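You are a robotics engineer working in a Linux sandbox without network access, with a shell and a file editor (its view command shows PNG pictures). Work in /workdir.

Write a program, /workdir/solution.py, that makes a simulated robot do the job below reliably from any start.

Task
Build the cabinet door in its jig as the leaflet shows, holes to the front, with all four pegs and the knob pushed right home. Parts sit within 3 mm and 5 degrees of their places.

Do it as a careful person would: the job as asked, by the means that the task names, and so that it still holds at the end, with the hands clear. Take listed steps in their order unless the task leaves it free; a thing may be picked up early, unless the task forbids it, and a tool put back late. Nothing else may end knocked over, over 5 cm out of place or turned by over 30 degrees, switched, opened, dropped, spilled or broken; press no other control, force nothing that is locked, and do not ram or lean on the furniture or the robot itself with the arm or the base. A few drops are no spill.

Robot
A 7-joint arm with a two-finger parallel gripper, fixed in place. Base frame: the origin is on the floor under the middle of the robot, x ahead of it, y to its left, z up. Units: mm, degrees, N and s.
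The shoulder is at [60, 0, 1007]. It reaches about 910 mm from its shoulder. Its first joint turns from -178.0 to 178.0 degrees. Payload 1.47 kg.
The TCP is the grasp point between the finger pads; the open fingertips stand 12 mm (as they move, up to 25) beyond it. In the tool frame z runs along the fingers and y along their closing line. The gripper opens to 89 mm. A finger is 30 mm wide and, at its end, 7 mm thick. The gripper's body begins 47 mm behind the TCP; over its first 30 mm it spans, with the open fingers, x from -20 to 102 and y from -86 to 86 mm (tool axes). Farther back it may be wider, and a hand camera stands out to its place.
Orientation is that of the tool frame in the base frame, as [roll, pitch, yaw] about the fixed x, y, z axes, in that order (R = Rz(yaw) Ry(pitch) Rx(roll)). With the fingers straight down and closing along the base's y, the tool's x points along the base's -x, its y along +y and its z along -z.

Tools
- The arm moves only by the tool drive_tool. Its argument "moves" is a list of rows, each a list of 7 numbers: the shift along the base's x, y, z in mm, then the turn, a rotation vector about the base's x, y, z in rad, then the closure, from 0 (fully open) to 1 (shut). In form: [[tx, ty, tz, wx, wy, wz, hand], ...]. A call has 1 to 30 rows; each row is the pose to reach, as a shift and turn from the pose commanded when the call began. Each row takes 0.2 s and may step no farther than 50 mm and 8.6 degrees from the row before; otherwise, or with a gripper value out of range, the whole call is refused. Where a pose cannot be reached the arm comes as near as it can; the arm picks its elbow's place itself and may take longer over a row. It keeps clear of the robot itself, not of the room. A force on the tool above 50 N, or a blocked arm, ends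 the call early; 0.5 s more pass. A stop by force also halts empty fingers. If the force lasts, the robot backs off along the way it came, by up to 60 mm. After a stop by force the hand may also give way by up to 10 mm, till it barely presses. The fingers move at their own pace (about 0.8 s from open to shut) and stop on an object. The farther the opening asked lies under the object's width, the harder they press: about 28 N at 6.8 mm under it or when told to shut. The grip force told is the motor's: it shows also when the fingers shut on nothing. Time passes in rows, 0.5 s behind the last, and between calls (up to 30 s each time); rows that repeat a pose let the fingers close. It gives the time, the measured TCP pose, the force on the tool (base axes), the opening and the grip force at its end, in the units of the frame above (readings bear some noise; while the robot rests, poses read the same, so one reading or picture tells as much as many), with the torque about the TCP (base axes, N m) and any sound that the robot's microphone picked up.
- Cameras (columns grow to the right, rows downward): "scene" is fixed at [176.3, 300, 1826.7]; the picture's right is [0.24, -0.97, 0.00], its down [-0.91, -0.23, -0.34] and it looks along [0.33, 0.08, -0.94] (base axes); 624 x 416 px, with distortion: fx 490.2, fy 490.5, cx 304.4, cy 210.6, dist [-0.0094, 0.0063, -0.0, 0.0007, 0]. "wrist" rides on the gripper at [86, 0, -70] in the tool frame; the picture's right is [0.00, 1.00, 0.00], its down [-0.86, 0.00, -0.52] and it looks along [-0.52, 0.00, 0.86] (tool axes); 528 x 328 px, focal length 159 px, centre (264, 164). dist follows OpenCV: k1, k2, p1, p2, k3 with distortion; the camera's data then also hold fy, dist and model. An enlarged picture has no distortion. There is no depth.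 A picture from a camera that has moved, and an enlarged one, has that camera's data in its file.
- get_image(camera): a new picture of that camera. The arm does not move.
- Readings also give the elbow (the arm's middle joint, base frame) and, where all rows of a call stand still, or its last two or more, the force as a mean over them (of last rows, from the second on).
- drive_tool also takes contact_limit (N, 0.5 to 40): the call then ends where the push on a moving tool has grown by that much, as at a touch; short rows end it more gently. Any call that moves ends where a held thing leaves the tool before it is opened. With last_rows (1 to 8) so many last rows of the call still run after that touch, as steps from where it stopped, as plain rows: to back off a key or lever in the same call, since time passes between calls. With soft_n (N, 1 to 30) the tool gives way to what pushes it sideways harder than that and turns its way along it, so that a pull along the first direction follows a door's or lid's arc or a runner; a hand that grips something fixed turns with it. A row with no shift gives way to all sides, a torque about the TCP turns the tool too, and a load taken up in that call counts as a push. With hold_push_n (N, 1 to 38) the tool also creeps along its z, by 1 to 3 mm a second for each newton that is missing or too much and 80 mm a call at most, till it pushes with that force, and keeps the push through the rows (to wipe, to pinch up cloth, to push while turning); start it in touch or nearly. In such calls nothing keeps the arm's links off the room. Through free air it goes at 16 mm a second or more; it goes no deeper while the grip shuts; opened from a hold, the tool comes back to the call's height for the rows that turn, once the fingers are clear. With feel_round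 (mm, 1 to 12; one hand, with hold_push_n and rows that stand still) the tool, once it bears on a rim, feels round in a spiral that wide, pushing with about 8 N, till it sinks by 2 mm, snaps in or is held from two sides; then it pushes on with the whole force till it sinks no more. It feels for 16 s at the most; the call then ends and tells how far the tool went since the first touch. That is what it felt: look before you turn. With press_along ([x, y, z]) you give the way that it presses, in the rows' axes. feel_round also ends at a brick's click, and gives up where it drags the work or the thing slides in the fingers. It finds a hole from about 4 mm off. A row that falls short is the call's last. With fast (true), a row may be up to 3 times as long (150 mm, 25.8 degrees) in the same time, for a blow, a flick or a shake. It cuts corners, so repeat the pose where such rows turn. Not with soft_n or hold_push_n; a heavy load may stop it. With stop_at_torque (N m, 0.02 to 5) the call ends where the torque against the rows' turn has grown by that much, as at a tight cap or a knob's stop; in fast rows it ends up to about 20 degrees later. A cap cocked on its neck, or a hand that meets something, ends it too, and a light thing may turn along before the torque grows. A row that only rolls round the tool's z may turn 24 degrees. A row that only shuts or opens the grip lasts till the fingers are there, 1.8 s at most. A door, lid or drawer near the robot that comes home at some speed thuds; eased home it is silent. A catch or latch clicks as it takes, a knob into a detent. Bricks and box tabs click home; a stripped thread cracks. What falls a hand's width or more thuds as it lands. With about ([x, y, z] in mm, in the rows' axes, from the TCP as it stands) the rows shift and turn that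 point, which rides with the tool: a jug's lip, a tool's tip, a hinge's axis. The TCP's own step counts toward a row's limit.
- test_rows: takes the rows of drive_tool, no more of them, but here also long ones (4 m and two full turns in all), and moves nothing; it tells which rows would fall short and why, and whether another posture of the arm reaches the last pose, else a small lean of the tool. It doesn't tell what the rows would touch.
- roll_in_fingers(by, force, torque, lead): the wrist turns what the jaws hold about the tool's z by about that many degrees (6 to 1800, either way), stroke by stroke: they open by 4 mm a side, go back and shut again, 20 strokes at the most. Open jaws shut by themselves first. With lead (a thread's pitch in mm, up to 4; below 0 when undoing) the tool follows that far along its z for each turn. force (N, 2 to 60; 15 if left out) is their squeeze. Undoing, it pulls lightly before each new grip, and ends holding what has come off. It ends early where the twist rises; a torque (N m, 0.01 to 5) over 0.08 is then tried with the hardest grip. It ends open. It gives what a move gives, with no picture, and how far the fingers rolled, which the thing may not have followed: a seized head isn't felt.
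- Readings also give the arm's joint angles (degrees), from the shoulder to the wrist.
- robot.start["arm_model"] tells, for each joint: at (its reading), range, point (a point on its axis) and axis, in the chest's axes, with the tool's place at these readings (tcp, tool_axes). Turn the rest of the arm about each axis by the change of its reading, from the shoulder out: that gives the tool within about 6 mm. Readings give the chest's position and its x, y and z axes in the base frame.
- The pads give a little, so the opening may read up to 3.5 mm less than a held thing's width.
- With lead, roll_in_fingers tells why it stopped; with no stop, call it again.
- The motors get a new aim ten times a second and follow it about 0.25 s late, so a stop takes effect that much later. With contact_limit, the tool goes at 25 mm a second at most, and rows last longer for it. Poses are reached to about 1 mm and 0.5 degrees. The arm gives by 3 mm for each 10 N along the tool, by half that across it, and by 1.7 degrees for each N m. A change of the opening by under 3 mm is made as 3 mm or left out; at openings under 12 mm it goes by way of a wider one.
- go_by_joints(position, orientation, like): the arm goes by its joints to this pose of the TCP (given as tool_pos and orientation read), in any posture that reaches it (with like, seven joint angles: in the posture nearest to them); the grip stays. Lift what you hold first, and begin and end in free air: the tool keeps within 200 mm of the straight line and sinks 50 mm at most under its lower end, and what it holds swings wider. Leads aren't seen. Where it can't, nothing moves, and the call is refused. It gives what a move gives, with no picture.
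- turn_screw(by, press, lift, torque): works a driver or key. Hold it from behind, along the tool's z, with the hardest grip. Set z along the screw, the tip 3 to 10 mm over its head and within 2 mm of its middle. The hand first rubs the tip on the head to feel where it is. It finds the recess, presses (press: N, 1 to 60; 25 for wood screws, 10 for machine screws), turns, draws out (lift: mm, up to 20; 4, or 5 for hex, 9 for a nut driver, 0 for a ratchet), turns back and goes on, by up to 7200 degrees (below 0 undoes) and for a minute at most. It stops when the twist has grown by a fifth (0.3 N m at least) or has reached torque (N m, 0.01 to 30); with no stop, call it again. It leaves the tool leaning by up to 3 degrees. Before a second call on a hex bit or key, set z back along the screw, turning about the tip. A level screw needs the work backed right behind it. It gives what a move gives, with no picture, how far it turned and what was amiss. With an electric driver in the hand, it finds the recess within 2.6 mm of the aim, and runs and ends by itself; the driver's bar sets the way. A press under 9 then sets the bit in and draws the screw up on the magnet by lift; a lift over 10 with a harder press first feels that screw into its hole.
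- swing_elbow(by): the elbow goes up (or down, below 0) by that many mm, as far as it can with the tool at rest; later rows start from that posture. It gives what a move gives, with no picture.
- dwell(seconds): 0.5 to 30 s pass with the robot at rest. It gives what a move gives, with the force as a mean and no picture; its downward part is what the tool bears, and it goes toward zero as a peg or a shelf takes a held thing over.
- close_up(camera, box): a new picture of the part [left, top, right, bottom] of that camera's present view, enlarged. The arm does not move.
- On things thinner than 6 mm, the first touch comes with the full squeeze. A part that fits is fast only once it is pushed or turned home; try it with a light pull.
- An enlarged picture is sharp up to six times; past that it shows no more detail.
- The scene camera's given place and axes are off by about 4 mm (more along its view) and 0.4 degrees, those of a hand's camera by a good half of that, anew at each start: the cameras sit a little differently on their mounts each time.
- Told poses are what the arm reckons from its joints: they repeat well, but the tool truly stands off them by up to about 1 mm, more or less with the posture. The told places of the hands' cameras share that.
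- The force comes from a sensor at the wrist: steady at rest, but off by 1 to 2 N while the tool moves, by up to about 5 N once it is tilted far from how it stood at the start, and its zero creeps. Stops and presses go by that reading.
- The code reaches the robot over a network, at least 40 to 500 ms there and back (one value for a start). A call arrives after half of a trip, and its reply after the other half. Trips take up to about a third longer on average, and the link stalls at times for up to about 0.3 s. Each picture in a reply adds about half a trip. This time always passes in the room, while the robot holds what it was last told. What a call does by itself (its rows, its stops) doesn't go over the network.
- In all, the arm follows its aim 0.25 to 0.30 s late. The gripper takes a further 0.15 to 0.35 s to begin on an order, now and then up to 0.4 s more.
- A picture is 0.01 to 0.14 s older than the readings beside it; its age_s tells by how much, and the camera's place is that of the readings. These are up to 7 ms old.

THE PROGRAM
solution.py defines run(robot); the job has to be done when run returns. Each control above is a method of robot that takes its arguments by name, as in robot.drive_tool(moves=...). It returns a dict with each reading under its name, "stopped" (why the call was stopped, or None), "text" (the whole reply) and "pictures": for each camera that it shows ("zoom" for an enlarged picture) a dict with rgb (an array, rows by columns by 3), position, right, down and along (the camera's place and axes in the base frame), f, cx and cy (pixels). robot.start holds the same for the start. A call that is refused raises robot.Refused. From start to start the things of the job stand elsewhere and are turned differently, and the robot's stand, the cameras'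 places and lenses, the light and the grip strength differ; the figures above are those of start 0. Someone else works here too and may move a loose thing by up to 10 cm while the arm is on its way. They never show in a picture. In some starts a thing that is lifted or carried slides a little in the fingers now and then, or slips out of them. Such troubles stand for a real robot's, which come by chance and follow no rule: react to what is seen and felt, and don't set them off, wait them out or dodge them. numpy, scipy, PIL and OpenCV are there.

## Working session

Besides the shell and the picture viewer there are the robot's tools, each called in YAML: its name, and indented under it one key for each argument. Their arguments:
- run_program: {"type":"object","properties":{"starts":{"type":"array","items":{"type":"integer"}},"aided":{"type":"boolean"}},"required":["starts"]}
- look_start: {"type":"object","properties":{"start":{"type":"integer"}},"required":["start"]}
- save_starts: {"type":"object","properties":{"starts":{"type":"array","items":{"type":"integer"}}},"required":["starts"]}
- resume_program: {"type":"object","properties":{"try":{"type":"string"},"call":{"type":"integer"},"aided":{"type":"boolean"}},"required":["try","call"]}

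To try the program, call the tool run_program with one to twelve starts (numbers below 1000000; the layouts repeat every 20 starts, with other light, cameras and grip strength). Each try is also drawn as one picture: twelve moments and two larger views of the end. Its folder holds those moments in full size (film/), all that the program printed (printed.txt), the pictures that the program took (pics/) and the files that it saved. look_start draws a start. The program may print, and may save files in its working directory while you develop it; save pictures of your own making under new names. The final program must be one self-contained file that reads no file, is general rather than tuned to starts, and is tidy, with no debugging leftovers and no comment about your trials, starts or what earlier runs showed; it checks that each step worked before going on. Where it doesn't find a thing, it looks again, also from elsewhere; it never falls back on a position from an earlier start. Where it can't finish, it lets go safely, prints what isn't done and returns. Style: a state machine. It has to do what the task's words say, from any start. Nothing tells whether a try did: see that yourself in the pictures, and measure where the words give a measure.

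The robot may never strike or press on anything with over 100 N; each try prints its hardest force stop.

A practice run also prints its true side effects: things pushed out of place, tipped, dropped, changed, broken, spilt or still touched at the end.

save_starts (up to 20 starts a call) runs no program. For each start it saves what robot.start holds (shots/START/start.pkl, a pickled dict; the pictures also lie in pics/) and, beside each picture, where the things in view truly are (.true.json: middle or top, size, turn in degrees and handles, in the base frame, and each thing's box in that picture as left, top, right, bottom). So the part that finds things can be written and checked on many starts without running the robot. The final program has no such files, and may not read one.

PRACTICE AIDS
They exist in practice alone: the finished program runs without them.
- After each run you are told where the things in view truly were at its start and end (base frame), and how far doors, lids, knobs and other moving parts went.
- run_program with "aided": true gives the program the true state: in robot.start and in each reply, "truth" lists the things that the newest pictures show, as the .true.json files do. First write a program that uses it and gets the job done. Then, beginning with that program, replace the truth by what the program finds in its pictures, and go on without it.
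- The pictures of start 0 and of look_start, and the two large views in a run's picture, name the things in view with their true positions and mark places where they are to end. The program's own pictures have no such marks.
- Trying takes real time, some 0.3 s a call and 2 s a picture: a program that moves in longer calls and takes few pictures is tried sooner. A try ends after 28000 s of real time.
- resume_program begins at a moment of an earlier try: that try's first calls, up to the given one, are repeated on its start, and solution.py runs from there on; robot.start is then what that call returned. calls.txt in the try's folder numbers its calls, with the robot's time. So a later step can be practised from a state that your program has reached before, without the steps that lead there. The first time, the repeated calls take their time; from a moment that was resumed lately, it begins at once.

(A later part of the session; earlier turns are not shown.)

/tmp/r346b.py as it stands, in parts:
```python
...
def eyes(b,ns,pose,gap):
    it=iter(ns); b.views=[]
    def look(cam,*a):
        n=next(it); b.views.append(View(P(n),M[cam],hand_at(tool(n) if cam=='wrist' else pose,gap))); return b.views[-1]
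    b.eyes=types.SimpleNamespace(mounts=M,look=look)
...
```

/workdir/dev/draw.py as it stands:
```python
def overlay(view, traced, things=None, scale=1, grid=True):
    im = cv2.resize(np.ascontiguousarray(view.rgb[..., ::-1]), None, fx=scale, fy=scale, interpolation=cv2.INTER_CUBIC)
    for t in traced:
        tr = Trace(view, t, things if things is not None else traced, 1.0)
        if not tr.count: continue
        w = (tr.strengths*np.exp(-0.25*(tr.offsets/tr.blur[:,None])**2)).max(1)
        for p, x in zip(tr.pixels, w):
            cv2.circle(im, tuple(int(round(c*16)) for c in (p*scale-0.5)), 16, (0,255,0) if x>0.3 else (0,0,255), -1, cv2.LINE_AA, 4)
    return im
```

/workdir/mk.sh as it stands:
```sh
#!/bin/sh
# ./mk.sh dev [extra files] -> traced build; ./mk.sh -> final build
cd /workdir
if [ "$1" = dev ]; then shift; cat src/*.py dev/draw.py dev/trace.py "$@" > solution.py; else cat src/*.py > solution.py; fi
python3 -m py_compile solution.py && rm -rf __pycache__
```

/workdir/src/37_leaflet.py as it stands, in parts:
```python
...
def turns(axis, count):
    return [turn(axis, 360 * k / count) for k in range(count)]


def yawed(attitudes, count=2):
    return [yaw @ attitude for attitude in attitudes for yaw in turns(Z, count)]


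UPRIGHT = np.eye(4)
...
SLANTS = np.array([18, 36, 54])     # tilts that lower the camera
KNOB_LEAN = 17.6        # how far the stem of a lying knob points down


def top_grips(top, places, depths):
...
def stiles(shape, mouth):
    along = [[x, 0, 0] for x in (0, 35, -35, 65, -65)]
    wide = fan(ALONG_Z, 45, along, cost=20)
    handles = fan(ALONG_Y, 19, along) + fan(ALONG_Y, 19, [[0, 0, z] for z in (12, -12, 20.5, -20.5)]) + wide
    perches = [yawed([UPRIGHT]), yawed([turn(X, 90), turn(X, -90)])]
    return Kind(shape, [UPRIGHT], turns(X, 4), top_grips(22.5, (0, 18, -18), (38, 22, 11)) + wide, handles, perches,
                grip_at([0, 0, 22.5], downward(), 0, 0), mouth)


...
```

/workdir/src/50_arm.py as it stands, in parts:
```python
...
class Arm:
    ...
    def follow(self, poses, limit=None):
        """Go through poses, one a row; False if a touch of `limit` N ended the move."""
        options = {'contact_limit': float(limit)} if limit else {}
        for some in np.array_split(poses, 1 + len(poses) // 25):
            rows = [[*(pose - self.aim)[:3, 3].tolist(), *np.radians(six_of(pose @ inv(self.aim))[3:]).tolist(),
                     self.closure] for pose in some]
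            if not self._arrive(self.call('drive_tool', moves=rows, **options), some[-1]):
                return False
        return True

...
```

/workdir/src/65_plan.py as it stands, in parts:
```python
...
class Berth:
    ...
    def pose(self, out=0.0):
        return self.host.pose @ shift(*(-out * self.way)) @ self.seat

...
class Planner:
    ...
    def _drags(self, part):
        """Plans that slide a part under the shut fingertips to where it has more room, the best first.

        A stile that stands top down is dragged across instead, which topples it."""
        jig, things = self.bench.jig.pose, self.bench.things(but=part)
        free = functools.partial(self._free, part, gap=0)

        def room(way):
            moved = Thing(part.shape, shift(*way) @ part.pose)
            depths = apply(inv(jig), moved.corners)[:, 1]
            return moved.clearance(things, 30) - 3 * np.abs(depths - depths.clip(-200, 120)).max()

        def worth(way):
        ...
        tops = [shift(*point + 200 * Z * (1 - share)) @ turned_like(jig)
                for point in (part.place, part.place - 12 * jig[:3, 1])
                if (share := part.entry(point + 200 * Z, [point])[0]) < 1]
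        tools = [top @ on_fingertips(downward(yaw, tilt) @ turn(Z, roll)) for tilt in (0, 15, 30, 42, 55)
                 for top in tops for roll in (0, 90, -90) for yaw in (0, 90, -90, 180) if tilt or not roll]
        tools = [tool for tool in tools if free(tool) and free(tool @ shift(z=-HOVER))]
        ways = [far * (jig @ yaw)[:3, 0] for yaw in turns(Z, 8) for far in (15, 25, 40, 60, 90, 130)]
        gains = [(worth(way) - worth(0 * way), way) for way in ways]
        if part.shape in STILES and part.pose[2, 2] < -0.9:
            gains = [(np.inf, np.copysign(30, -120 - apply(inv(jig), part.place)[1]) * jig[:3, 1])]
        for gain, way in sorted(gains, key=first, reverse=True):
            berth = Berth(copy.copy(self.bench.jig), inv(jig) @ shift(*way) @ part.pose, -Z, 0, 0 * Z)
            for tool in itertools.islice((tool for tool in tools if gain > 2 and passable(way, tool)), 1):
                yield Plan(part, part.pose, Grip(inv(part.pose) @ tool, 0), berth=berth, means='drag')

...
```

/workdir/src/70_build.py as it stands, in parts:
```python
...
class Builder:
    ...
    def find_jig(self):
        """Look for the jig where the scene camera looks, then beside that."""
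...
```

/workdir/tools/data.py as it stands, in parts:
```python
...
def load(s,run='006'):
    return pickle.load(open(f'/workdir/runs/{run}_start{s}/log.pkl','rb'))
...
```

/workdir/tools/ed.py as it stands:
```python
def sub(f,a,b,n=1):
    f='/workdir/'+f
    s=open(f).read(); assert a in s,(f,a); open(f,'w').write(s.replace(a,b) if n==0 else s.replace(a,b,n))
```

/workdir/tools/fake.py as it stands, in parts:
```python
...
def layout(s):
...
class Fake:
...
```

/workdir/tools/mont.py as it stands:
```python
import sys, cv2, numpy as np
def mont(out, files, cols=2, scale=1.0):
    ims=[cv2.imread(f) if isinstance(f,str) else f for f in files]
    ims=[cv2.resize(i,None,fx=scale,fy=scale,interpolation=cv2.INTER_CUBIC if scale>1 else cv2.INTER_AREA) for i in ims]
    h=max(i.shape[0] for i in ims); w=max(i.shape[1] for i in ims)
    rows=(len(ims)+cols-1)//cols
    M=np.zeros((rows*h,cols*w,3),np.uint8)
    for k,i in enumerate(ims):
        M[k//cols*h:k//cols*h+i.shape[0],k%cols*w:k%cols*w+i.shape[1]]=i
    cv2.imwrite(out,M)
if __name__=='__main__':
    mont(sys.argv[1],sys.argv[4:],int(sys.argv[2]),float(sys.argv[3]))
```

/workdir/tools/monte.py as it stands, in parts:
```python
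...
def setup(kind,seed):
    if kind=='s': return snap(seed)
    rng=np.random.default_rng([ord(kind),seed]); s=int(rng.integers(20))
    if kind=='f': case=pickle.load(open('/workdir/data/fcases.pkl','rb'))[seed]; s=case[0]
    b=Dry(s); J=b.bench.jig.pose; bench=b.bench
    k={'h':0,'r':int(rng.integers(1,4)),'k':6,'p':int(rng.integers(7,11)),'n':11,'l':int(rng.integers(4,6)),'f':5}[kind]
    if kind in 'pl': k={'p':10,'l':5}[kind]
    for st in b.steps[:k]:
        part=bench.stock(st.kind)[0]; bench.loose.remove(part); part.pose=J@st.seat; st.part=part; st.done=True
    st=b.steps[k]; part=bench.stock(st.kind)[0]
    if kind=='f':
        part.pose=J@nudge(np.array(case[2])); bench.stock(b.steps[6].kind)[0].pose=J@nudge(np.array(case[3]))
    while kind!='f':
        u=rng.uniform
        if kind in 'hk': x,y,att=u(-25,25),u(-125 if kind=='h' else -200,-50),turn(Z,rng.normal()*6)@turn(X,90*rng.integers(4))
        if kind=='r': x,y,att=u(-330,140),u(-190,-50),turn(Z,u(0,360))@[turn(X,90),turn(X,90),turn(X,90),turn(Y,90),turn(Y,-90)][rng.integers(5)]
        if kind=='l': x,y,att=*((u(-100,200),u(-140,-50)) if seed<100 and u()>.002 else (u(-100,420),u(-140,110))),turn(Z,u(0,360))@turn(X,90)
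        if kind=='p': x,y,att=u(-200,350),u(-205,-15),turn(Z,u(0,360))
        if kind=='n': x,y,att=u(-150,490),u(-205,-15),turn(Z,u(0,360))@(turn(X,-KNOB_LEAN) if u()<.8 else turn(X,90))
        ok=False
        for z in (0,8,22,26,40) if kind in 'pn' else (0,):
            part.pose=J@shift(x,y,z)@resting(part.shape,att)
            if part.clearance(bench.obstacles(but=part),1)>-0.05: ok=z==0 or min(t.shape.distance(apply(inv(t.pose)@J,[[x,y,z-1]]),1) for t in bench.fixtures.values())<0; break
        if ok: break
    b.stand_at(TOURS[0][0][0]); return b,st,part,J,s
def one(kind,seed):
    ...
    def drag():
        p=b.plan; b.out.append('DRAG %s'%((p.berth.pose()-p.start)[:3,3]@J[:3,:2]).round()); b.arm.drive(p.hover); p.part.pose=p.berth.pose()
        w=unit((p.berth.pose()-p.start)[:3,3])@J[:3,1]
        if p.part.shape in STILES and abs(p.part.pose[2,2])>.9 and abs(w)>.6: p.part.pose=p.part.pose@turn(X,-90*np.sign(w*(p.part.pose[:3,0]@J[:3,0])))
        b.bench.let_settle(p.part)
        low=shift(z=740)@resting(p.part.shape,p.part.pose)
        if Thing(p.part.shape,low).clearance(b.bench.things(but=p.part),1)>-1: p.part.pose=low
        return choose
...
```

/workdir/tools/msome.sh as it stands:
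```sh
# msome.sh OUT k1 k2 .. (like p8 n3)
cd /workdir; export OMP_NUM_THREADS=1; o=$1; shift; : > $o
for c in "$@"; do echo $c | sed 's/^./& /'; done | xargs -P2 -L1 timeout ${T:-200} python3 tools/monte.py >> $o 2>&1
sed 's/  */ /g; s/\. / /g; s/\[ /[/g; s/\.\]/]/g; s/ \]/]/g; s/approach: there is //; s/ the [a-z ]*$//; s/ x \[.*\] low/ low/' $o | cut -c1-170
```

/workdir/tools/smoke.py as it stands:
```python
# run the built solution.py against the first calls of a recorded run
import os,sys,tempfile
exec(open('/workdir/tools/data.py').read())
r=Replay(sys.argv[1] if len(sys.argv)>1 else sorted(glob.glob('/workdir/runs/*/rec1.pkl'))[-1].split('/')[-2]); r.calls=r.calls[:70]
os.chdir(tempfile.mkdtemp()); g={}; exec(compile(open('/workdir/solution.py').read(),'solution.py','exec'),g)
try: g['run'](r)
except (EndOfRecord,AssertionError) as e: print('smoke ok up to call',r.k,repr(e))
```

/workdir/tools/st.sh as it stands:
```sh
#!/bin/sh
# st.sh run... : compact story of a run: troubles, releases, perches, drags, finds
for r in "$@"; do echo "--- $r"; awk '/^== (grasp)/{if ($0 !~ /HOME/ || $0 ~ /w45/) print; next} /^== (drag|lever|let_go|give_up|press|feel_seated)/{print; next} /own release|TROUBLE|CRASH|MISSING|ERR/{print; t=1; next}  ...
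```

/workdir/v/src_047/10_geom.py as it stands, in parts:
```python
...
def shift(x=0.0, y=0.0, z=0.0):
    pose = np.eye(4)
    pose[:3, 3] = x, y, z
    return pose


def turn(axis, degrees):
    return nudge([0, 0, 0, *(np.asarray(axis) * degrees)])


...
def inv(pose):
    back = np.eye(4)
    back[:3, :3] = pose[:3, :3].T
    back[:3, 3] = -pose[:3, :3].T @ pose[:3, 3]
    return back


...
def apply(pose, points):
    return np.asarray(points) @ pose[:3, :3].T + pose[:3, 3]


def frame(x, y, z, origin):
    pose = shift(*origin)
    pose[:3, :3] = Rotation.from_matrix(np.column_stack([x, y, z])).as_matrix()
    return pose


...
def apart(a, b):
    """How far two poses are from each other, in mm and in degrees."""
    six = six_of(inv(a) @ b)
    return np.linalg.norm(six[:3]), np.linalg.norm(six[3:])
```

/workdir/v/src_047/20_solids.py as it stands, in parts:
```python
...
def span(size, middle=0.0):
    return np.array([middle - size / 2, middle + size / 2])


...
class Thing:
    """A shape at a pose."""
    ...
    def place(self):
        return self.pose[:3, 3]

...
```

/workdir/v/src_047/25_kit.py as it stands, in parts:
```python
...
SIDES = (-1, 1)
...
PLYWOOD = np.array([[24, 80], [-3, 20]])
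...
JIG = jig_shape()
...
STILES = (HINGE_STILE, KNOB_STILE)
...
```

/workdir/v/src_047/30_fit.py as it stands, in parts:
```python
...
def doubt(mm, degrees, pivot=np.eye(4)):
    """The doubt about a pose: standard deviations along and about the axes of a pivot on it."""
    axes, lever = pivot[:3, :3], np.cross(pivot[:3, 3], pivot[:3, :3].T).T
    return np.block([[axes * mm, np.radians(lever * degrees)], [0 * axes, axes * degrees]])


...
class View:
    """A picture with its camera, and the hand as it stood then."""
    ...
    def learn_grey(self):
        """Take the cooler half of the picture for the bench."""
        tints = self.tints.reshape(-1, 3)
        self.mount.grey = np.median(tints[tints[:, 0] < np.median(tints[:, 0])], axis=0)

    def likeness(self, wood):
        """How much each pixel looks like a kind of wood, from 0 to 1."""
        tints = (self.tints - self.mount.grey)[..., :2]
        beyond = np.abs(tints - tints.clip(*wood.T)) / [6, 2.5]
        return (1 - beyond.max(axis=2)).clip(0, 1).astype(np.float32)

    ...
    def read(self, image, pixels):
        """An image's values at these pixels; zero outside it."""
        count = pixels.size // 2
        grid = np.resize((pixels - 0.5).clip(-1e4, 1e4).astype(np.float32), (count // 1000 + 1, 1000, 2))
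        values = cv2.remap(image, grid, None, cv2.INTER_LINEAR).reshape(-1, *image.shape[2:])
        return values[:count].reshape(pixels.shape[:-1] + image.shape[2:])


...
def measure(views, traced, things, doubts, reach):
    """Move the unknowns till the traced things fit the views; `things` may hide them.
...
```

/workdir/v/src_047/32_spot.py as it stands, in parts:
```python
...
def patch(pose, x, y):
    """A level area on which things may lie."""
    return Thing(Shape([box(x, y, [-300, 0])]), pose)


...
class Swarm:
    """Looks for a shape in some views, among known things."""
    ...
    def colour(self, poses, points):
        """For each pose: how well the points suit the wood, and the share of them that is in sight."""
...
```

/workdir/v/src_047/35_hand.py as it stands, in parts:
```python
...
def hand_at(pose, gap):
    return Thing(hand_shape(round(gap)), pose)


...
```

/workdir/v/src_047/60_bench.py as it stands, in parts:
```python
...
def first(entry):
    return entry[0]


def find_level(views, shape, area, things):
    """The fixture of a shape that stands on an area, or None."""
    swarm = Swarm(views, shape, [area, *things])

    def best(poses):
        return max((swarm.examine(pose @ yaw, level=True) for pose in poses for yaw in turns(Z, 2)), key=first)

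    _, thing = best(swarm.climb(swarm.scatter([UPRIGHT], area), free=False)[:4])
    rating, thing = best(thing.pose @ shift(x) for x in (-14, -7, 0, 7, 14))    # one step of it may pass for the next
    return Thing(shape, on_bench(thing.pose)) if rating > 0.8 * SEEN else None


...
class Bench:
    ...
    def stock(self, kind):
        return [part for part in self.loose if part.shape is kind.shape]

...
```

```bash
cd /workdir && for r in 036_start297 039_start318 047_start394 047_start396; do echo "--- $r"; grep -A9 "== drag" runs/$r/log.txt | grep -v "TRUE" | sed 's/  */ /g; s/\[ /[/g; s/ \]/]/g; s/contact_limit/L/' | grep -v "^--" | awk '/== drag/{n=0} {n++; if(n==1||n>4)print}' | cut -c1-130; grep -E "TRUE (knob|hinge) stile" runs/$r/log.txt | grep -E "t(18|17|9|8)[0-9]" | sed 's/  */ /g' | tail -5; done
```

```text
--- 036_start297
== drag knob stile cpu 112 
 #231 t568 drive n1 [0. 0. -5.] r0 -> [2.5 -51.2 73.4] F [1 -2 7] gap 0.0 
 #232 t571 drive n9 [0. -40. 0.] r0 {'L': 20.0} -> [2.4 -92.2 68.5] F [0 0 -1] gap 0.0 
 #233 t572 drive n2 [0. 0. 40.] r0 -> [2.3 -93.3 108.2] F [0 0 -1] gap 0.0 
== approach knob stile cpu 112 
== drag knob stile cpu 139 
 #243 t619 drive n1 [0. 0. -5.] r0 -> [1.8 -73.5 43.1] F [0 -3 8] gap 0.0 
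 #244 t621 drive n6 [-0. -25. 0.] r0 {'L': 20.0} -> [2.4 -96.1 43.2] F [0 3 5] gap 0.0 
 #245 t623 drive n2 [0. 0. 40.] r0 -> [2.1 -99.7 78.2] F [0 0 -1] gap 0.0 
 TRUE knob stile [ -1.1 11.6 218. ] y0 t86
 TRUE knob stile [ -0.4 12.3 218. ] y0 t86
 TRUE knob stile [ -1.1 13. 218. ] y0 t85
 TRUE knob stile [ -1.1 14.4 218. ] y1 t84
 TRUE knob stile [ -1.1 11.6 218. ] y0 t85
--- 039_start318
== drag knob stile cpu 523 
 #336 t669 drive n1 [0. 0. -5.] r0 -> [2.1 -156.6 69.5] F [0 -2 9] gap 0.0 
 #337 t672 drive n7 [0. 30. 0.] r0 {'L': 20.0} -> [2.1 -126.8 69.5] F [1 0 0] gap 0.0 
 #338 t673 drive n2 [0. 0. 40.] r0 -> [2.6 -127.1 110.] F [1 0 0] gap 0.0 
== look_around knob stile cpu 523 
== drag knob stile cpu 910 
 #366 t775 drive n1 [0. 0. -5.] r0 -> [3.6 -157.6 69.7] F [0 -5 14] gap 0.0 
 #367 t777 drive n7 [0. 30. 0.] r0 {'L': 20.0} -> [4.4 -123.2 71.] F [2 4 11] gap 0.0 
 #368 t778 drive n2 [0. 0. 40.] r0 -> [3. -128.3 104.5] F [0 0 1] gap 0.0 
== look_around knob stile cpu 910 
 #369 t782 drive n14 [38.3 8.3 58.9] r96 -> [41.3 -120.3 163.4] F [0 0 1] gap 0.0 
 TRUE knob stile [ -1. 11.5 218. ] y-0 t86
 TRUE knob stile [ -1.7 10.8 218. ] y-0 t86
 TRUE knob stile [ -1.7 13.6 218. ] y1 t84
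 TRUE knob stile [ -1.7 6.6 218. ] y-0 t87
 TRUE knob stile [ -1. -1.2 217. ] y-0 t90
--- 047_start394
== drag hinge stile cpu 100 
 #66 t182 drive n1 [0. 0. -5.] r0 -> [-6.5 -107.7 43.] F [-1 -4 9] gap 0.0 
 #67 t184 drive n4 [0. 15. 0.] r0 {'L': 20.0} -> [-6.2 -92.5 43.] F [0 -4 9] gap 0.0 
 #68 t185 drive n2 [0. 0. 40.] r0 -> [-7.1 -93.5 78.1] F [0 -1 0] gap 0.0 
== look_around hinge stile cpu 100 
 #69 t186 drive n2 [-0. 0. 25.] r0 -> [-6.3 -93.4 103.2] F [0 -1 0] gap 0.0 
 TRUE hinge stile [-0.4 -0.6 62. ] y-0 t90
 TRUE knob stile [ 1. 9.3 218. ] y-0 t86
 TRUE knob stile [ 0.3 10. 218. ] y1 t86
 TRUE knob stile [ 0.3 11.4 218. ] y1 t86
 TRUE knob stile [ 0.3 7.2 218. ] y1 t87
--- 047_start396
== drag hinge stile cpu 91 
 #73 t197 drive n1 [0. 0. -5.] r0 -> [-1.3 -73.7 43.3] F [1 -4 9] gap 0.0 
 #74 t198 drive n5 [0. -25. 0.] r0 {'L': 20.0} -> [-1.8 -96.4 43.3] F [0 2 7] gap 0.0 
 #75 t199 drive n2 [0. 0. 40.] r0 -> [-0.6 -99.3 78.2] F [0 0 0] gap 0.0 
== look_around hinge stile cpu 91 
 TRUE knob stile [ -0.6 12.5 218. ] y0 t85
 TRUE knob stile [ -0.6 11.1 218. ] y0 t86
 TRUE knob stile [ -1.3 11.8 218. ] y0 t85
 TRUE knob stile [ -1.3 13.2 218. ] y0 t85
 TRUE knob stile [ -0.6 13.9 218. ] y1 t84
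```

```bash
cd /workdir && cp -r src v/src_050 && python3 - <<'E'
exec(open('tools/ed.py').read())
sub('src/37_leaflet.py',"""    perches = [yawed([UPRIGHT]), yawed([turn(X, 90), turn(X, -90)])]
""","""    perches = [yawed([UPRIGHT]), yawed([turn(X, side * (90 + lean)) for side in SIDES for lean in (0, TOPPLING)])]
""")
sub('src/37_leaflet.py',"""KNOB_LEAN = 17.6        # how far the stem of a lying knob points down
""","""KNOB_LEAN = 17.6        # how far the stem of a lying knob points down
TOPPLING = 45.0         # how far from flat a stile that stood top down is let go, to sink onto its side
""")
sub('src/65_plan.py','''        """Plans that slide a part under the shut fingertips to where it has more room, the best first.

        A stile that stands top down is dragged across instead, which topples it."""
''','''        """Plans that slide a part under the shut fingertips to where it has more room, the best first."""
''')
sub('src/65_plan.py','''        if part.shape in STILES and part.pose[2, 2] < -0.9:
            gains = [(np.inf, np.copysign(30, -120 - apply(inv(jig), part.place)[1]) * jig[:3, 1])]
''','')
sub('src/37_leaflet.py','TOPPLING = 45.0 ','TOPPLING = 34.0 ')
sub('tools/monte.py',"k={'h':0,","k={'u':6,'v':0,'h':0,")
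sub('tools/monte.py',"    if kind=='f': case=","    if kind in 'uv': s=seed%20\n    if kind=='f': case=")
sub('tools/monte.py',"        if kind=='r': x,y,att","        if kind in 'uv': x,y,att=u(-25,25),u(-125 if kind=='v' else -200,-50),turn(Z,rng.normal()*6)@turn(X,180)\n        if kind=='r': x,y,att")
sub('tools/monte.py',"        if p.part.shape in STILES and abs(p.part.pose[2,2])>.9 and abs(w)>.6:","        if False:")
E
cat tools/data.py | head -30; T=280 sh tools/msome.sh /tmp/u u1 u2 u0 u6 v1 v6
```

```text
import pickle, glob, sys, time
sys.path.insert(0,'/workdir/tools')
from mont import mont
for f in sorted(glob.glob('/workdir/src/*.py'))+['/workdir/dev/draw.py']:
    exec(compile(open(f).read(),f,'exec'))
np.set_printoptions(precision=2,suppress=True,linewidth=160)
def load(s,run='006'):
    return pickle.load(open(f'/workdir/runs/{run}_start{s}/log.pkl','rb'))
STARTS=[1,6,7,8,10,12,14,17]
import json
def pics(run):
    out=[]
    for f in sorted(glob.glob(f'/workdir/runs/{run}/pics/*_zoom.json')):
        j=json.load(open(f)); j['rgb']=cv2.imread(f[:-4]+'png')[...,::-1]; out.append(j)
    return out
def record(run):
    out=[]
    for name in sorted(glob.glob(f'/workdir/runs/{run}/rec*.pkl')):
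        f=open(name,'rb')
        try:
            while True: out.append(pickle.load(f))
        except EOFError: pass
    return out
class EndOfRecord(BaseException): pass
class Replay:
    class Refused(Exception): pass
    def __init__(self,run):
        r=record(run); self.start=r[0]; self.calls=r[1:]; self.k=0
    def __getattr__(self,name):
        def f(**a):
u 1 L1 104s OK knob stile [14 -131 22] low-131 KNO P|KNO 
u 2 L2 154s OK knob stile [3 -186 22] low-189 KNO P|KNO 
u 0 L0 95s OK knob stile [5 -146 22] low-146 KNO P|KNO 
u 6 L6 141s OK knob stile [-21 -85 22] low-125 KNO P|KNO P|KNO 
v 1 L1 158s FAIL hinge stile [-24 -77 22] low0 DRAG [0 -15]|LOO|LOO|LOO|LOO|LOO|LOO|LOO no way to grip
v 6 L6 129s OK hinge stile [-25 -69 22] low-191 KNO P|HIN P|HIN P|HIN 
```

```bash
cd /workdir && (T=400 sh tools/msome.sh /tmp/u u3 u4 u5 u7 u8 u9 u10 u11 u12 u13 u14 u15 u16 u17 u18 u19 > /tmp/u.out 2>&1); cat /tmp/u.out
```

```text
Still running in the background as job /tmp/bash_jobs.1000/795cc0223f04 (pid 13169).
```

```bash
cd /workdir && cat /tmp/u.out; ./mk.sh dev && timeout 500 python3 tools/smoke.py 028_start148 2>&1 | tail -3
```

```text
u 4 L4 97s OK knob stile [25 -189 22] low-189 KNO P|KNO 
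u 3 L3 133s OK knob stile [-6 -141 22] low-175 KNO P|KNO P|KNO 
u 5 L5 156s OK knob stile [3 -140 22] low-190 KNO P|KNO 
u 7 L7 144s OK knob stile [15 -168 22] low-168 KNO P|KNO 
u 8 L8 145s OK knob stile [11 -174 22] low-174 KNO P|KNO 
u 9 L9 124s OK knob stile [-10 -149 22] low-149 KNO P|KNO 
u 10 L10 136s OK knob stile [16 -132 22] low-140 KNO P|KNO P|KNO 
u 11 L11 136s OK knob stile [-11 -176 22] low-175 KNO P|KNO P|KNO 
u 12 L12 97s OK knob stile [-5 -191 22] low-191 KNO P|KNO 
u 13 L13 137s OK knob stile [8 -87 22] low-170 KNO P|KNO P|KNO 
u 14 L14 99s OK knob stile [2 -192 22] low-192 KNO P|KNO 
u 15 L15 135s OK knob stile [-19 -113 22] low-125 KNO P|KNO P|KNO 
u 16 L16 97s OK knob stile [17 -160 22] low-160 KNO P|KNO 
u 17 L17 94s OK knob stile [-1 -98 22] low-125 KNO P|KNO 
u 18 L18 97s OK knob stile [-25 -141 22] low-141 KNO P|KNO 
u 19 L19 139s OK knob stile [-18 -128 22] low-140 KNO P|KNO 
smoke ok up to call 70 EndOfRecord()
```

```bash
cd /workdir && F=$(python3 -c "
import json; print(json.load(open('runs/050_start421/pics/000_scene.json'))['f'])") && cat > dev/topdown.py <<E
# ======================= dev: take the groove-up hinge stile for one that stands top down =======================
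_T = {'state': 0}
_approach, _release, _choose = Builder.approach, Builder.release, Builder.choose
def _on(self): return abs(self.arm.robot.start['pictures']['scene']['f'] - $F) > 0.06
@functools.wraps(_approach)
def approach(self):
    if _T['state'] == 0 and _on(self):
        _T['state'] = 1; part = _T['part'] = self.bench.stock(self.step.kind)[0]; part.pose = part.pose @ turn(X, 180)
    return _approach(self)
@functools.wraps(_release)
def release(self):
    r = _release(self)
    if _T['state'] == 1 and abs(_T['part'].pose[2, 2]) < 0.8:
        _T['state'] = 2; _T['part'].pose = _T['part'].pose @ turn(X, 180)
    return r
@functools.wraps(_choose)
def choose(self):
    return None if _on(self) and (self.steps[0].part or self.rounds > 8) else _choose(self)
Builder.approach, Builder.release, Builder.choose = approach, release, choose
E
./mk.sh dev dev/topdown.py && echo $F
```

```text
467.2
```

run_program:
  starts: [421,12,4,9]
  aided: true

```text
start 421: the program ran to its end; ended at 745 s after 480 calls; force stops 0; side effects: none; picture: runs/051_start421/film.png
truly, at the start (base frame, mm): hinge stile middle [439.0, 244.0, 762.0], turned -46.0 degrees; knob stile middle [407.0, 179.0, 762.0], turned -46.0 degrees; end rail middle [247.0, 382.0, 829.0], turned -45.0 degrees; middle rail middle [304.0, 438.0, 829.0], turned -45.0 degrees; end rail middle [361.0, 495.0, 829.0], turned 135.0 degrees; door panel middle [672.0, 92.0, 808.0], turned -45.0 degrees; door panel middle [721.0, 142.0, 808.0], turned -45.0 degrees; square peg middle [561.0, 69.0, 766.0], turned -40.0 degrees; square peg middle [590.0, 39.0, 766.0], turned -45.0 degrees; square peg middle [619.0, 11.0, 766.0], turned -45.0 degrees; square peg middle [647.0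, -18.0, 766.0], turned -45.0 degrees; wooden knob middle [739.0, -82.0, 760.0], turned -42.0 degrees
truly, at the end (base frame, mm): hinge stile middle [519.0, 308.0, 802.0], turned -45.0 degrees; knob stile middle [519.0, 308.0, 957.0], turned -45.0 degrees; end rail middle [429.0, 398.0, 880.0], turned -45.0 degrees; middle rail middle [519.0, 307.0, 880.0], turned 135.0 degrees; end rail middle [609.0, 217.0, 880.0], turned 135.0 degrees; door panel middle [474.0, 353.0, 879.0], turned -45.0 degrees; door panel middle [564.0, 263.0, 879.0], turned -45.0 degrees; square peg middle [602.0, 210.0, 950.0], turned -45.0 degrees; square peg middle [422.0, 390.0, 810.0], turned 135.0 degrees; square peg middle [602.0, 210.0, 810.0], turned -45.0 degrees; square peg middle [421.0, 390.0, 950.0], turned -45.0 degrees; wooden knob middle [556.0, 245.0, 961.0], turned -45.0 degrees
calibrate: there is no free way
find_jig: the jig was not found
carry: the part has left the fingers
The door is built.

start 12: the program ran to its end; ended at 218 s after 79 calls; force stops 0; side effects: none; picture: runs/051_start12/film.png
truly, at the start (base frame, mm): hinge stile middle [531.0, 331.0, 762.0], turned -41.0 degrees; knob stile middle [463.0, 247.0, 762.0], turned -48.0 degrees; end rail middle [318.0, 453.0, 829.0], turned -45.0 degrees; middle rail middle [375.0, 509.0, 829.0], turned -45.0 degrees; end rail middle [431.0, 566.0, 829.0], turned 135.0 degrees; door panel middle [742.0, 163.0, 808.0], turned -45.0 degrees; door panel middle [792.0, 212.0, 808.0], turned -45.0 degrees; square peg middle [630.0, 138.0, 766.0], turned -48.0 degrees; square peg middle [661.0, 110.0, 766.0], turned -45.0 degrees; square peg middle [692.0, 77.0, 766.0], turned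 -51.0 degrees; square peg middle [720.0, 53.0, 766.0], turned -44.0 degrees; wooden knob middle [818.0, -41.0, 751.0], turned 37.0 degrees
truly, at the end (base frame, mm): hinge stile middle [590.0, 379.0, 802.0], turned -45.0 degrees; knob stile middle [463.0, 247.0, 762.0], turned -48.0 degrees; end rail middle [318.0, 453.0, 829.0], turned -45.0 degrees; middle rail middle [375.0, 509.0, 829.0], turned -45.0 degrees; end rail middle [431.0, 566.0, 829.0], turned 135.0 degrees; door panel middle [742.0, 163.0, 808.0], turned -45.0 degrees; door panel middle [792.0, 212.0, 808.0], turned -45.0 degrees; square peg middle [630.0, 138.0, 766.0], turned -48.0 degrees; square peg middle [661.0, 110.0, 766.0], turned -45.0 degrees; square peg middle [692.0, 77.0, 766.0], turned -51.0 degrees; square peg middle [720.0, 53.0, 766.0], turned -44.0 degrees; wooden knob middle [818.0, -41.0, 751.0], turned 37.0 degrees

start 4: the program ran to its end; ended at 223 s after 78 calls; force stops 0; side effects: none; picture: runs/051_start4/film.png
truly, at the start (base frame, mm): hinge stile middle [505.0, 274.0, 762.0], turned -40.0 degrees; knob stile middle [440.0, 229.0, 762.0], turned -44.0 degrees; end rail middle [283.0, 417.0, 829.0], turned -45.0 degrees; middle rail middle [339.0, 474.0, 829.0], turned -45.0 degrees; end rail middle [396.0, 530.0, 829.0], turned 135.0 degrees; door panel middle [707.0, 127.0, 808.0], turned -45.0 degrees; door panel middle [757.0, 177.0, 808.0], turned -45.0 degrees; square peg middle [604.0, 103.0, 766.0], turned -47.0 degrees; square peg middle [634.0, 72.0, 766.0], turned -46.0 degrees; square peg middle [659.0, 43.0, 766.0], turned -48.0 degrees; square peg middle [681.0, 12.0, 766.0], turned -44.0 degrees; wooden knob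 middle [720.0, -20.0, 772.0], turned -45.0 degrees
truly, at the end (base frame, mm): hinge stile middle [555.0, 343.0, 802.0], turned -45.0 degrees; knob stile middle [440.0, 229.0, 762.0], turned -44.0 degrees; end rail middle [283.0, 417.0, 829.0], turned -45.0 degrees; middle rail middle [339.0, 474.0, 829.0], turned -45.0 degrees; end rail middle [396.0, 530.0, 829.0], turned 135.0 degrees; door panel middle [707.0, 127.0, 808.0], turned -45.0 degrees; door panel middle [757.0, 177.0, 808.0], turned -45.0 degrees; square peg middle [604.0, 103.0, 766.0], turned -47.0 degrees; square peg middle [634.0, 72.0, 766.0], turned -46.0 degrees; square peg middle [659.0, 43.0, 766.0], turned -48.0 degrees; square peg middle [681.0, 12.0, 766.0], turned -44.0 degrees; wooden knob middle [720.0, -20.0, 772.0], turned -45.0 degrees

start 9: the program ran to its end; ended at 237 s after 77 calls; force stops 0; side effects: none; picture: runs/051_start9/film.png
truly, at the start (base frame, mm): hinge stile middle [388.0, 302.0, 762.0], turned -46.0 degrees; knob stile middle [394.0, 234.0, 762.0], turned -45.0 degrees; end rail middle [212.0, 417.0, 829.0], turned -45.0 degrees; middle rail middle [269.0, 474.0, 829.0], turned -45.0 degrees; end rail middle [325.0, 530.0, 829.0], turned 135.0 degrees; door panel middle [636.0, 127.0, 808.0], turned -45.0 degrees; door panel middle [686.0, 177.0, 808.0], turned -45.0 degrees; square peg middle [525.0, 110.0, 766.0], turned -67.0 degrees; square peg middle [559.0, 65.0, 766.0], turned -48.0 degrees; square peg middle [591.0, 39.0, 766.0], turned -41.0 degrees; square peg middle [612.0, 18.0, 766.0], turned -45.0 degrees; wooden knob middle [688.0, -80.0, 751.0], turned 138.0 degrees
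truly, at the end (base frame, mm): hinge stile middle [484.0, 344.0, 802.0], turned -45.0 degrees; knob stile middle [394.0, 234.0, 762.0], turned -45.0 degrees; end rail middle [212.0, 417.0, 829.0], turned -45.0 degrees; middle rail middle [269.0, 474.0, 829.0], turned -45.0 degrees; end rail middle [325.0, 530.0, 829.0], turned 135.0 degrees; door panel middle [636.0, 127.0, 808.0], turned -45.0 degrees; door panel middle [686.0, 177.0, 808.0], turned -45.0 degrees; square peg middle [591.0, 39.0, 766.0], turned -41.0 degrees; square peg middle [612.0, 18.0, 766.0], turned -45.0 degrees; wooden knob middle [688.0, -80.0, 751.0], turned 138.0 degrees
```

```bash
cd /workdir && sh tools/st.sh 051_start421 051_start12 051_start4 051_start9; for s in 12 4 9; do echo "-- $s"; awk '/== release/{n++} n==1' runs/051_start$s/log.txt | grep -E "^==|confirm|TRUE hinge|#" | head -9 | sed 's/  */ /g; s/\[ /[/g; s/ \]/]/g' | cut -c1-170; done; echo; grep -v TRUE runs/051_start421/log.txt | head -24 | sed 's/  */ /g; s/\[ /[/g; s/ \]/]/g' | cut -c1-170
```

```text
--- 051_start421
!! TROUBLE there is no free way
!! TROUBLE the jig was not found
 TRUE door panel [247.9 25.4 68.] y-0 t90
 found END_RAIL 0.43 [-246. 20. 89. -0. -0. -180.] err [-0.8 -0.8 0.3]
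 found END_RAIL 0.34 [-246. -140. 89. -0. -0. 0.] err [0.2 -0.7 0.5]
 found MIDDLE_RAIL 0.40 [-245. -60. 89. 0. -0. 0.] err [-0.5 -0.4 0.3]
 found PANEL 0.44 [260. -45. 69. -0. 0. 0.] err [0.3 0.1 1.1]
 found PANEL 0.41 [260. 25. 69. -0. 0. -0.] err [0.9 0.1 1.3]
 found HINGE_STILE 0.76 [-12. -102. 23. 0. 0. -1.] err [0.7 -0.5 0.7]
 found KNOB_STILE 0.72 [11. -171. 23. -0. 0. -1.] err [0.4 -0.2 0.7]
 found KNOB 0.48 [431. -121. 20. 22. -116. -116.] err [0.7 0.3 0.4]
 found PEG 0.61 [240. -140. 26. -127. -0. -127.] err [1.1 0.5 0.1]
 found PEG 0.60 [198. -140. 26. 4. -90. 3.] err [0.6 -0.3 0.2]
 found PEG 0.58 [280. -140. 26. 2. -0. -180.] err [0.9 -0. 0.1]
 found PEG 0.58 [321. -140. 26. 1. 0. -180.] err [0.7 0.6 0.1]
!! TROUBLE the part has left the fingers
 TRUE middle rail [7.4 -94.8 9.] y-86 t0
 found MIDDLE_RAIL 0.56 [8. -95. 9. 71. -66. -67.] err [0.8 -0.4 0.3]
== grasp middle rail cpu 63 grip w45 c25 gap 61 [0.59 0.04 -0.81] HOME
== grasp knob cpu 102 grip w28 c40 gap 44 [-0.17 0.26 -0.95] perch
--- 051_start12
== drag hinge stile cpu 86 
--- 051_start4
== drag hinge stile cpu 462 
--- 051_start9
== drag hinge stile cpu 656 
-- 12
== release hinge stile cpu 109 
 #76 t215 drive n1 [0. 0. 0.] r0 -> [0.2 0.1 71.7] F [0 0 0] gap 34.3 sq0 
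 TRUE hinge stile [-0.9 0.1 62.] y0 t90
 #77 t217 drive n5 [-0.3 0.3 60.] r0 -> [0.2 0.9 132.3] F [0 0 0] gap 34.3 sq0 
== check hinge stile cpu 109 
-- 4
== release hinge stile cpu 487 
 #75 t220 drive n1 [0. 0. 0.] r0 -> [0.6 -0.2 72.3] F [0 0 0] gap 34.3 sq0 
 TRUE hinge stile [-1.5 -0.8 62.] y0 t90
 #76 t222 drive n5 [-0.1 -0.2 60.] r0 -> [-0.3 -0.9 132.1] F [0 0 0] gap 34.3 sq0 
== check hinge stile cpu 487 
-- 9
== release hinge stile cpu 677 
 #74 t234 drive n1 [0. 0. 0.] r0 -> [0.5 0. 72.3] F [0 -1 0] gap 34.5 sq0 
 TRUE hinge stile [-0.6 0. 62.] y-0 t90
 #75 t235 drive n5 [0. -0.3 60.] r0 -> [0.4 -0.1 131.9] F [0 -1 0] gap 34.5 sq0 
== check hinge stile cpu 677 

== find_jig cpu 1 
 #1 t6 drive n24 [192.6 -190.7 -17.1] r161 -> [510. 175.2 1069.9] F [0 0 0] gap 88.8 sq0 
== calibrate cpu 2 
!! TROUBLE there is no free way
== recover cpu 2 
== find_jig cpu 2 
 #3 t10 drive n10 [-6.1 -368.9 0.1] r40 -> [504.4 -193.5 1070.4] F [0 0 0] gap 88.8 sq0 
!! TROUBLE the jig was not found
== recover cpu 3 
== find_jig cpu 3 
 #5 t16 drive n20 [-226.2 656.4 -0.1] r80 -> [278.2 463.5 1070.] F [0 0 0] gap 88.8 sq0 
== calibrate cpu 4 
 #7 t20 drive n12 [412.4 9.9 -160.] r15 -> [120.2 -50.1 169.1] F [0 0 0] gap 88.8 sq0 
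 #10 t23 drive n5 [-120.1 30. -19.7] r25 -> [0.4 -19.8 150.4] F [0 0 0] gap 88.8 sq0 
 #13 t26 drive n13 [-60.1 20. 19.9] r90 -> [-60.1 0.3 170.8] F [0 0 0] gap 88.8 sq0 
== look_around hinge stile cpu 5 
 #16 t30 drive n14 [88.6 -119.7 139.8] r93 -> [39.4 -120.7 309.8] F [0 -1 0] gap 88.8 sq0 
 #20 t33 drive n4 [-39.8 140.2 10.1] r25 -> [-0.2 20.6 319.6] F [0 0 0] gap 88.8 sq0 
 #23 t38 drive n19 [-119.9 -250.2 -64.9] r131 -> [-119.5 -230. 255.7] F [0 0 0] gap 88.8 sq0 
 #26 t43 drive n19 [170.5 59.6 19.8] r131 -> [51.1 -169.6 275.5] F [0 0 0] gap 88.8 sq0 
 #27 t47 drive n19 [249.4 -59.6 -20.1] r131 -> [299.9 -229.3 255.1] F [0 0 0] gap 88.8 sq0 
 M001 stock 12 mounts [array([-0.3, -0.9, -6.1, -0.1, -0. , -0.]), array([1.9, 2. , -4. , -0.4, 0. , -0.])] 
 found END_RAIL 0.43 [-246. 20. 89. -0. -0. -180.] err [-0.8 -0.8 0.3]
 found END_RAIL 0.34 [-246. -140. 89. -0. -0. 0.] err [0.2 -0.7 0.5]
```

```bash
cd /workdir && ls runs/051_start421/pics | head -12; ls runs/050_start421/pics | head -8; python3 tools/mont.py /tmp/j.png 3 0.7 $(ls runs/051_start421/pics/*zoom.png | head -3) $(ls runs/050_start421/pics/*zoom.png | head -2); grep -l "jig was not found\|calibrate:" runs/*/printed.txt
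```

```text
000_scene.json
000_scene.png
000_wrist.json
000_wrist.png
003_zoom.json
003_zoom.png
005_zoom.json
005_zoom.png
008_zoom.json
008_zoom.png
010_zoom.json
010_zoom.png
000_scene.json
000_scene.png
000_wrist.json
000_wrist.png
003_zoom.json
003_zoom.png
005_zoom.json
005_zoom.png
runs/017_start0/printed.txt
runs/043_start350/printed.txt
runs/044_start377/printed.txt
runs/050_start421/printed.txt
runs/051_start421/printed.txt
```

View /tmp/j.png

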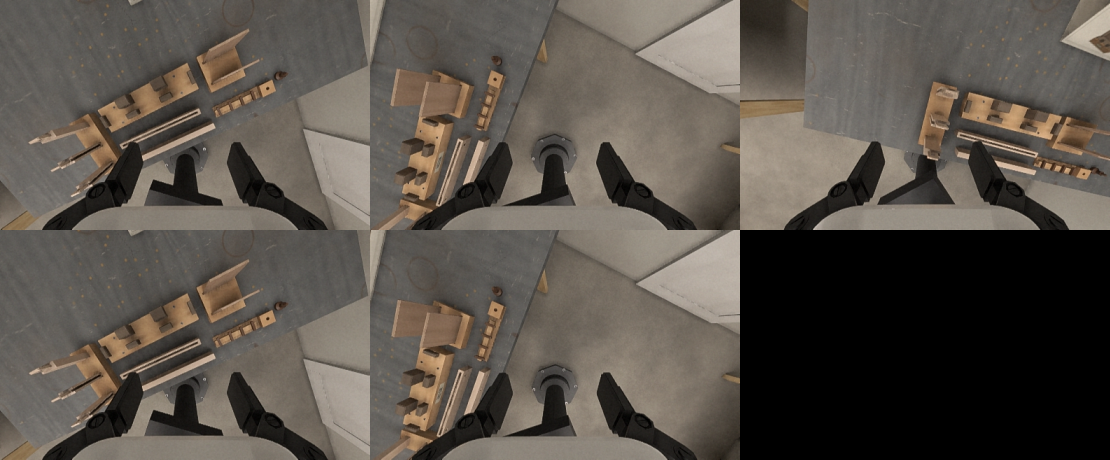

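```bash
cd /workdir; cat > tools/jigs.py <<'E'
# jigs.py RUN.. : the first look for the jig, replayed; prints misses and wrong finds
import sys
args=sys.argv[1:]; __name__='x'
exec(open('/workdir/tools/fake.py').read())
import os
class R:
    class Refused(Exception): pass
for run in args:
    s=int(run.split('start')[1]); J,_=layout(s%20)
    f=sorted(glob.glob(f'/workdir/runs/{run}/pics/*_zoom.json'))[0]; p=json.load(open(f)); p['rgb']=cv2.imread(f[:-4]+'png')[...,::-1].copy()
    sc=json.load(open(f'/workdir/runs/{run}/pics/000_scene.json'))
    r=Fake(s%20); r.start['pictures']['scene'].update({k:sc[k] for k in ('position','right','down','along')})
    out=[]
    for seed in range(int(os.environ.get('N',1))):
        CHANCE=np.random.default_rng(seed)
        b=Builder(r); b.arm.travel=lambda *a:None
        told=frame(p['right'],p['down'],p['along'],p['position'])
        b.eyes.look=lambda *a:View(p,b.eyes.mounts['wrist'],hand_at(told@inv(b.eyes.on_hand),88.8))
        rs=[]; ex=Swarm.examine
        def examine(self,*a,**k):
            x=ex(self,*a,**k); rs.append(x[0]); return x
        Swarm.examine=examine
        try:
            b.find_jig(); d,a=apart(b.bench.jig.pose,J); out.append('%s %.2f %.0f %.0f'%('ok' if d<10 and a<3 else 'WRONG',max(rs[-10:]),d,a))
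        except Trouble: out.append('MISS %.2f'%max(rs[-10:]))
        Swarm.examine=ex
    print(run,' | '.join(out),flush=True)
E
export OMP_NUM_THREADS=1; ls runs | grep -E "^0(2[6-9]|[3-5][0-9])_start" | sort -t t -k3 -u > /tmp/jr; wc -l < /tmp/jr; time (cat /tmp/jr | xargs -P2 -n20 python3 tools/jigs.py > /tmp/jigs0 2>&1); grep -v " ok " /tmp/jigs0; sort -k3 -n /tmp/jigs0 | head -12; N=6 python3 tools/jigs.py 050_start421 051_start421 043_start350 044_start377
```

```text
167
034_start263 WRONG 0.30 4 180
031_start225 WRONG 0.28 12 180
035_start281 WRONG 0.29 3 180
036_start289 WRONG 0.26 6 180
044_start377 MISS 0.23
043_start350 WRONG 0.32 6 180
050_start421 MISS 0.24
044_start377 MISS 0.23
026_start114 ok 0.24 9 0
050_start421 MISS 0.24
036_start289 WRONG 0.26 6 180
031_start225 WRONG 0.28 12 180
035_start281 WRONG 0.29 3 180
034_start263 WRONG 0.30 4 180
043_start350 WRONG 0.32 6 180
028_start140 ok 0.34 2 0
030_start207 ok 0.35 4 0
035_start284 ok 0.35 8 0
031_start220 ok 0.41 4 0
050_start421 MISS 0.24 | MISS 0.24 | MISS 0.24 | MISS 0.24 | MISS 0.24 | MISS 0.24
051_start421 WRONG 0.25 4 180 | WRONG 0.25 3 180 | WRONG 0.25 4 180 | WRONG 0.24 3 180 | WRONG 0.25 3 180 | WRONG 0.24 3 180
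043_start350 WRONG 0.32 6 180 | WRONG 0.32 6 180 | WRONG 0.32 6 180 | WRONG 0.33 6 180 | WRONG 0.32 6 180 | WRONG 0.32 6 180
044_start377 MISS 0.23 | MISS 0.23 | WRONG 0.28 3 180 | MISS 0.23 | MISS 0.23 | MISS 0.23
real	1m51.221s
user	3m29.422s
sys	0m1.542s
```

```bash
cd /workdir && export OMP_NUM_THREADS=1; cat > /tmp/jj.py <<'E'
import sys
args=sys.argv[1:]; __name__='x'
exec(open('/workdir/tools/fake.py').read())
ims=[]
for run in args:
    s=int(run.split('start')[1]); J,_=layout(s%20)
    f=sorted(glob.glob(f'/workdir/runs/{run}/pics/*_zoom.json'))[0]; p=json.load(open(f)); p['rgb']=cv2.imread(f[:-4]+'png')[...,::-1].copy()
    b=Builder(Fake(s%20)); told=frame(p['right'],p['down'],p['along'],p['position'])
    v=View(p,b.eyes.mounts['wrist'],hand_at(told@inv(b.eyes.on_hand),88.8)); v.learn_grey()
    area=patch(J,span(1100),span(700)); sw=Swarm([v],JIG,[area]); o=[]
    for P in (J,J@shift(y=5)@turn(Z,180)):
        r,t=sw.examine(P,True); c=sw.colour(t.pose[None],sw.inner)[0,0]
        t2=Thing(JIG,P); s2=measure([v],[t2],[],{t2:doubt([2.5,2.5,3],[.3,.3,1.1])},5).support
        o.append('r %.2f col %.2f sup %.2f | free z: sup %.2f dz %.1f'%(r,c,r/c,s2,t2.place[2]-740))
    print(run,v.mount.grey.round(),'grain %.1f'%v.grain,' || '.join(o))
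    ims.append(np.vstack([v.rgb[...,::-1],np.uint8(255*v.likeness(PLYWOOD))[...,None].repeat(3,2)]))
cv2.imwrite('/tmp/jj.png',cv2.resize(np.hstack([cv2.resize(i,ims[0].shape[1::-1]) for i in ims[:3]]),None,fx=.8,fy=.8))
E
python3 /tmp/jj.py 050_start421 044_start377 043_start350 034_start263 031_start225 035_start281 036_start289 026_start114 050_start420 050_start422
```

```text
050_start421 [  7.   0. 451.] grain 1.1 r 0.45 col 0.93 sup 0.49 | free z: sup 0.62 dz -5.8 || r 0.28 col 0.95 sup 0.30 | free z: sup 0.31 dz 3.4
044_start377 [  4.   4. 452.] grain 0.8 r 0.38 col 0.83 sup 0.45 | free z: sup 0.50 dz -4.7 || r 0.28 col 0.91 sup 0.30 | free z: sup 0.31 dz -5.2
043_start350 [  2.  -8. 420.] grain 1.2 r 0.45 col 0.95 sup 0.47 | free z: sup 0.57 dz -4.7 || r 0.28 col 0.87 sup 0.32 | free z: sup 0.37 dz -5.2
034_start263 [  8.   1. 445.] grain 0.9 r 0.45 col 0.87 sup 0.52 | free z: sup 0.62 dz -4.3 || r 0.29 col 0.92 sup 0.31 | free z: sup 0.33 dz -4.1
031_start225 [  7.  -4. 461.] grain 1.1 r 0.58 col 0.99 sup 0.58 | free z: sup 0.60 dz -3.7 || r 0.32 col 1.00 sup 0.32 | free z: sup 0.33 dz -3.1
035_start281 [  9.   2. 461.] grain 0.9 r 0.40 col 0.89 sup 0.46 | free z: sup 0.62 dz -5.3 || r 0.26 col 0.90 sup 0.29 | free z: sup 0.36 dz -5.3
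036_start289 [ 12.  -2. 461.] grain 0.9 r 0.37 col 0.82 sup 0.45 | free z: sup 0.61 dz -6.4 || r 0.26 col 0.87 sup 0.30 | free z: sup 0.34 dz -7.0
026_start114 [  7.  -6. 461.] grain 0.9 r 0.39 col 0.83 sup 0.47 | free z: sup 0.54 dz -5.6 || r 0.26 col 0.91 sup 0.29 | free z: sup 0.37 dz -5.7
050_start420 [ 17.   1. 458.] grain 0.9 r 0.40 col 0.84 sup 0.47 | free z: sup 0.53 dz -4.3 || r 0.27 col 0.89 sup 0.30 | free z: sup 0.35 dz -4.3
050_start422 [  2.  -1. 453.] grain 1.0 r 0.51 col 0.96 sup 0.53 | free z: sup 0.54 dz -2.5 || r 0.30 col 0.99 sup 0.30 | free z: sup 0.35 dz 7.5
```

```bash
cd /workdir && export OMP_NUM_THREADS=1; python3 - <<'E'
exec(open('tools/ed.py').read())
sub('src/60_bench.py','''    swarm = Swarm(views, shape, [area, *things])

    def best(poses):
        return max((swarm.examine(pose @ yaw, level=True) for pose in poses for yaw in turns(Z, 2)), key=first)
''','''    swarm = Swarm(views, shape, [area, *things])
    yaws = [UPRIGHT, shift(*(shape.low + shape.high)[:2]) @ turn(Z, 180)]

    def best(poses):
        return max((swarm.examine(pose @ yaw, level=True) for pose in poses for yaw in yaws), key=first)
''')
E
cat /tmp/jr | N=2 xargs -P2 -n20 python3 tools/jigs.py > /tmp/jigs1 2>&1; grep -E "WRONG|MISS" /tmp/jigs1; sort -k3 -n /tmp/jigs1 | head -8; N=3 python3 tools/jigs.py 051_start421
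```

```text
034_start263 WRONG 0.30 4 180 | WRONG 0.30 4 180
031_start225 WRONG 0.28 12 180 | WRONG 0.28 12 180
035_start281 WRONG 0.30 3 180 | ok 0.30 9 0
036_start289 WRONG 0.26 6 180 | WRONG 0.25 6 180
044_start377 MISS 0.23 | MISS 0.23
043_start350 WRONG 0.27 13 180 | WRONG 0.27 13 180
050_start421 MISS 0.23 | MISS 0.23
044_start377 MISS 0.23 | MISS 0.23
050_start421 MISS 0.23 | MISS 0.23
026_start114 ok 0.24 9 0 | ok 0.24 9 0
036_start289 WRONG 0.26 6 180 | WRONG 0.25 6 180
043_start350 WRONG 0.27 13 180 | WRONG 0.27 13 180
031_start225 WRONG 0.28 12 180 | WRONG 0.28 12 180
034_start263 WRONG 0.30 4 180 | WRONG 0.30 4 180
035_start281 WRONG 0.30 3 180 | ok 0.30 9 0
051_start421 WRONG 0.25 3 180 | WRONG 0.25 4 180 | WRONG 0.25 4 180
```

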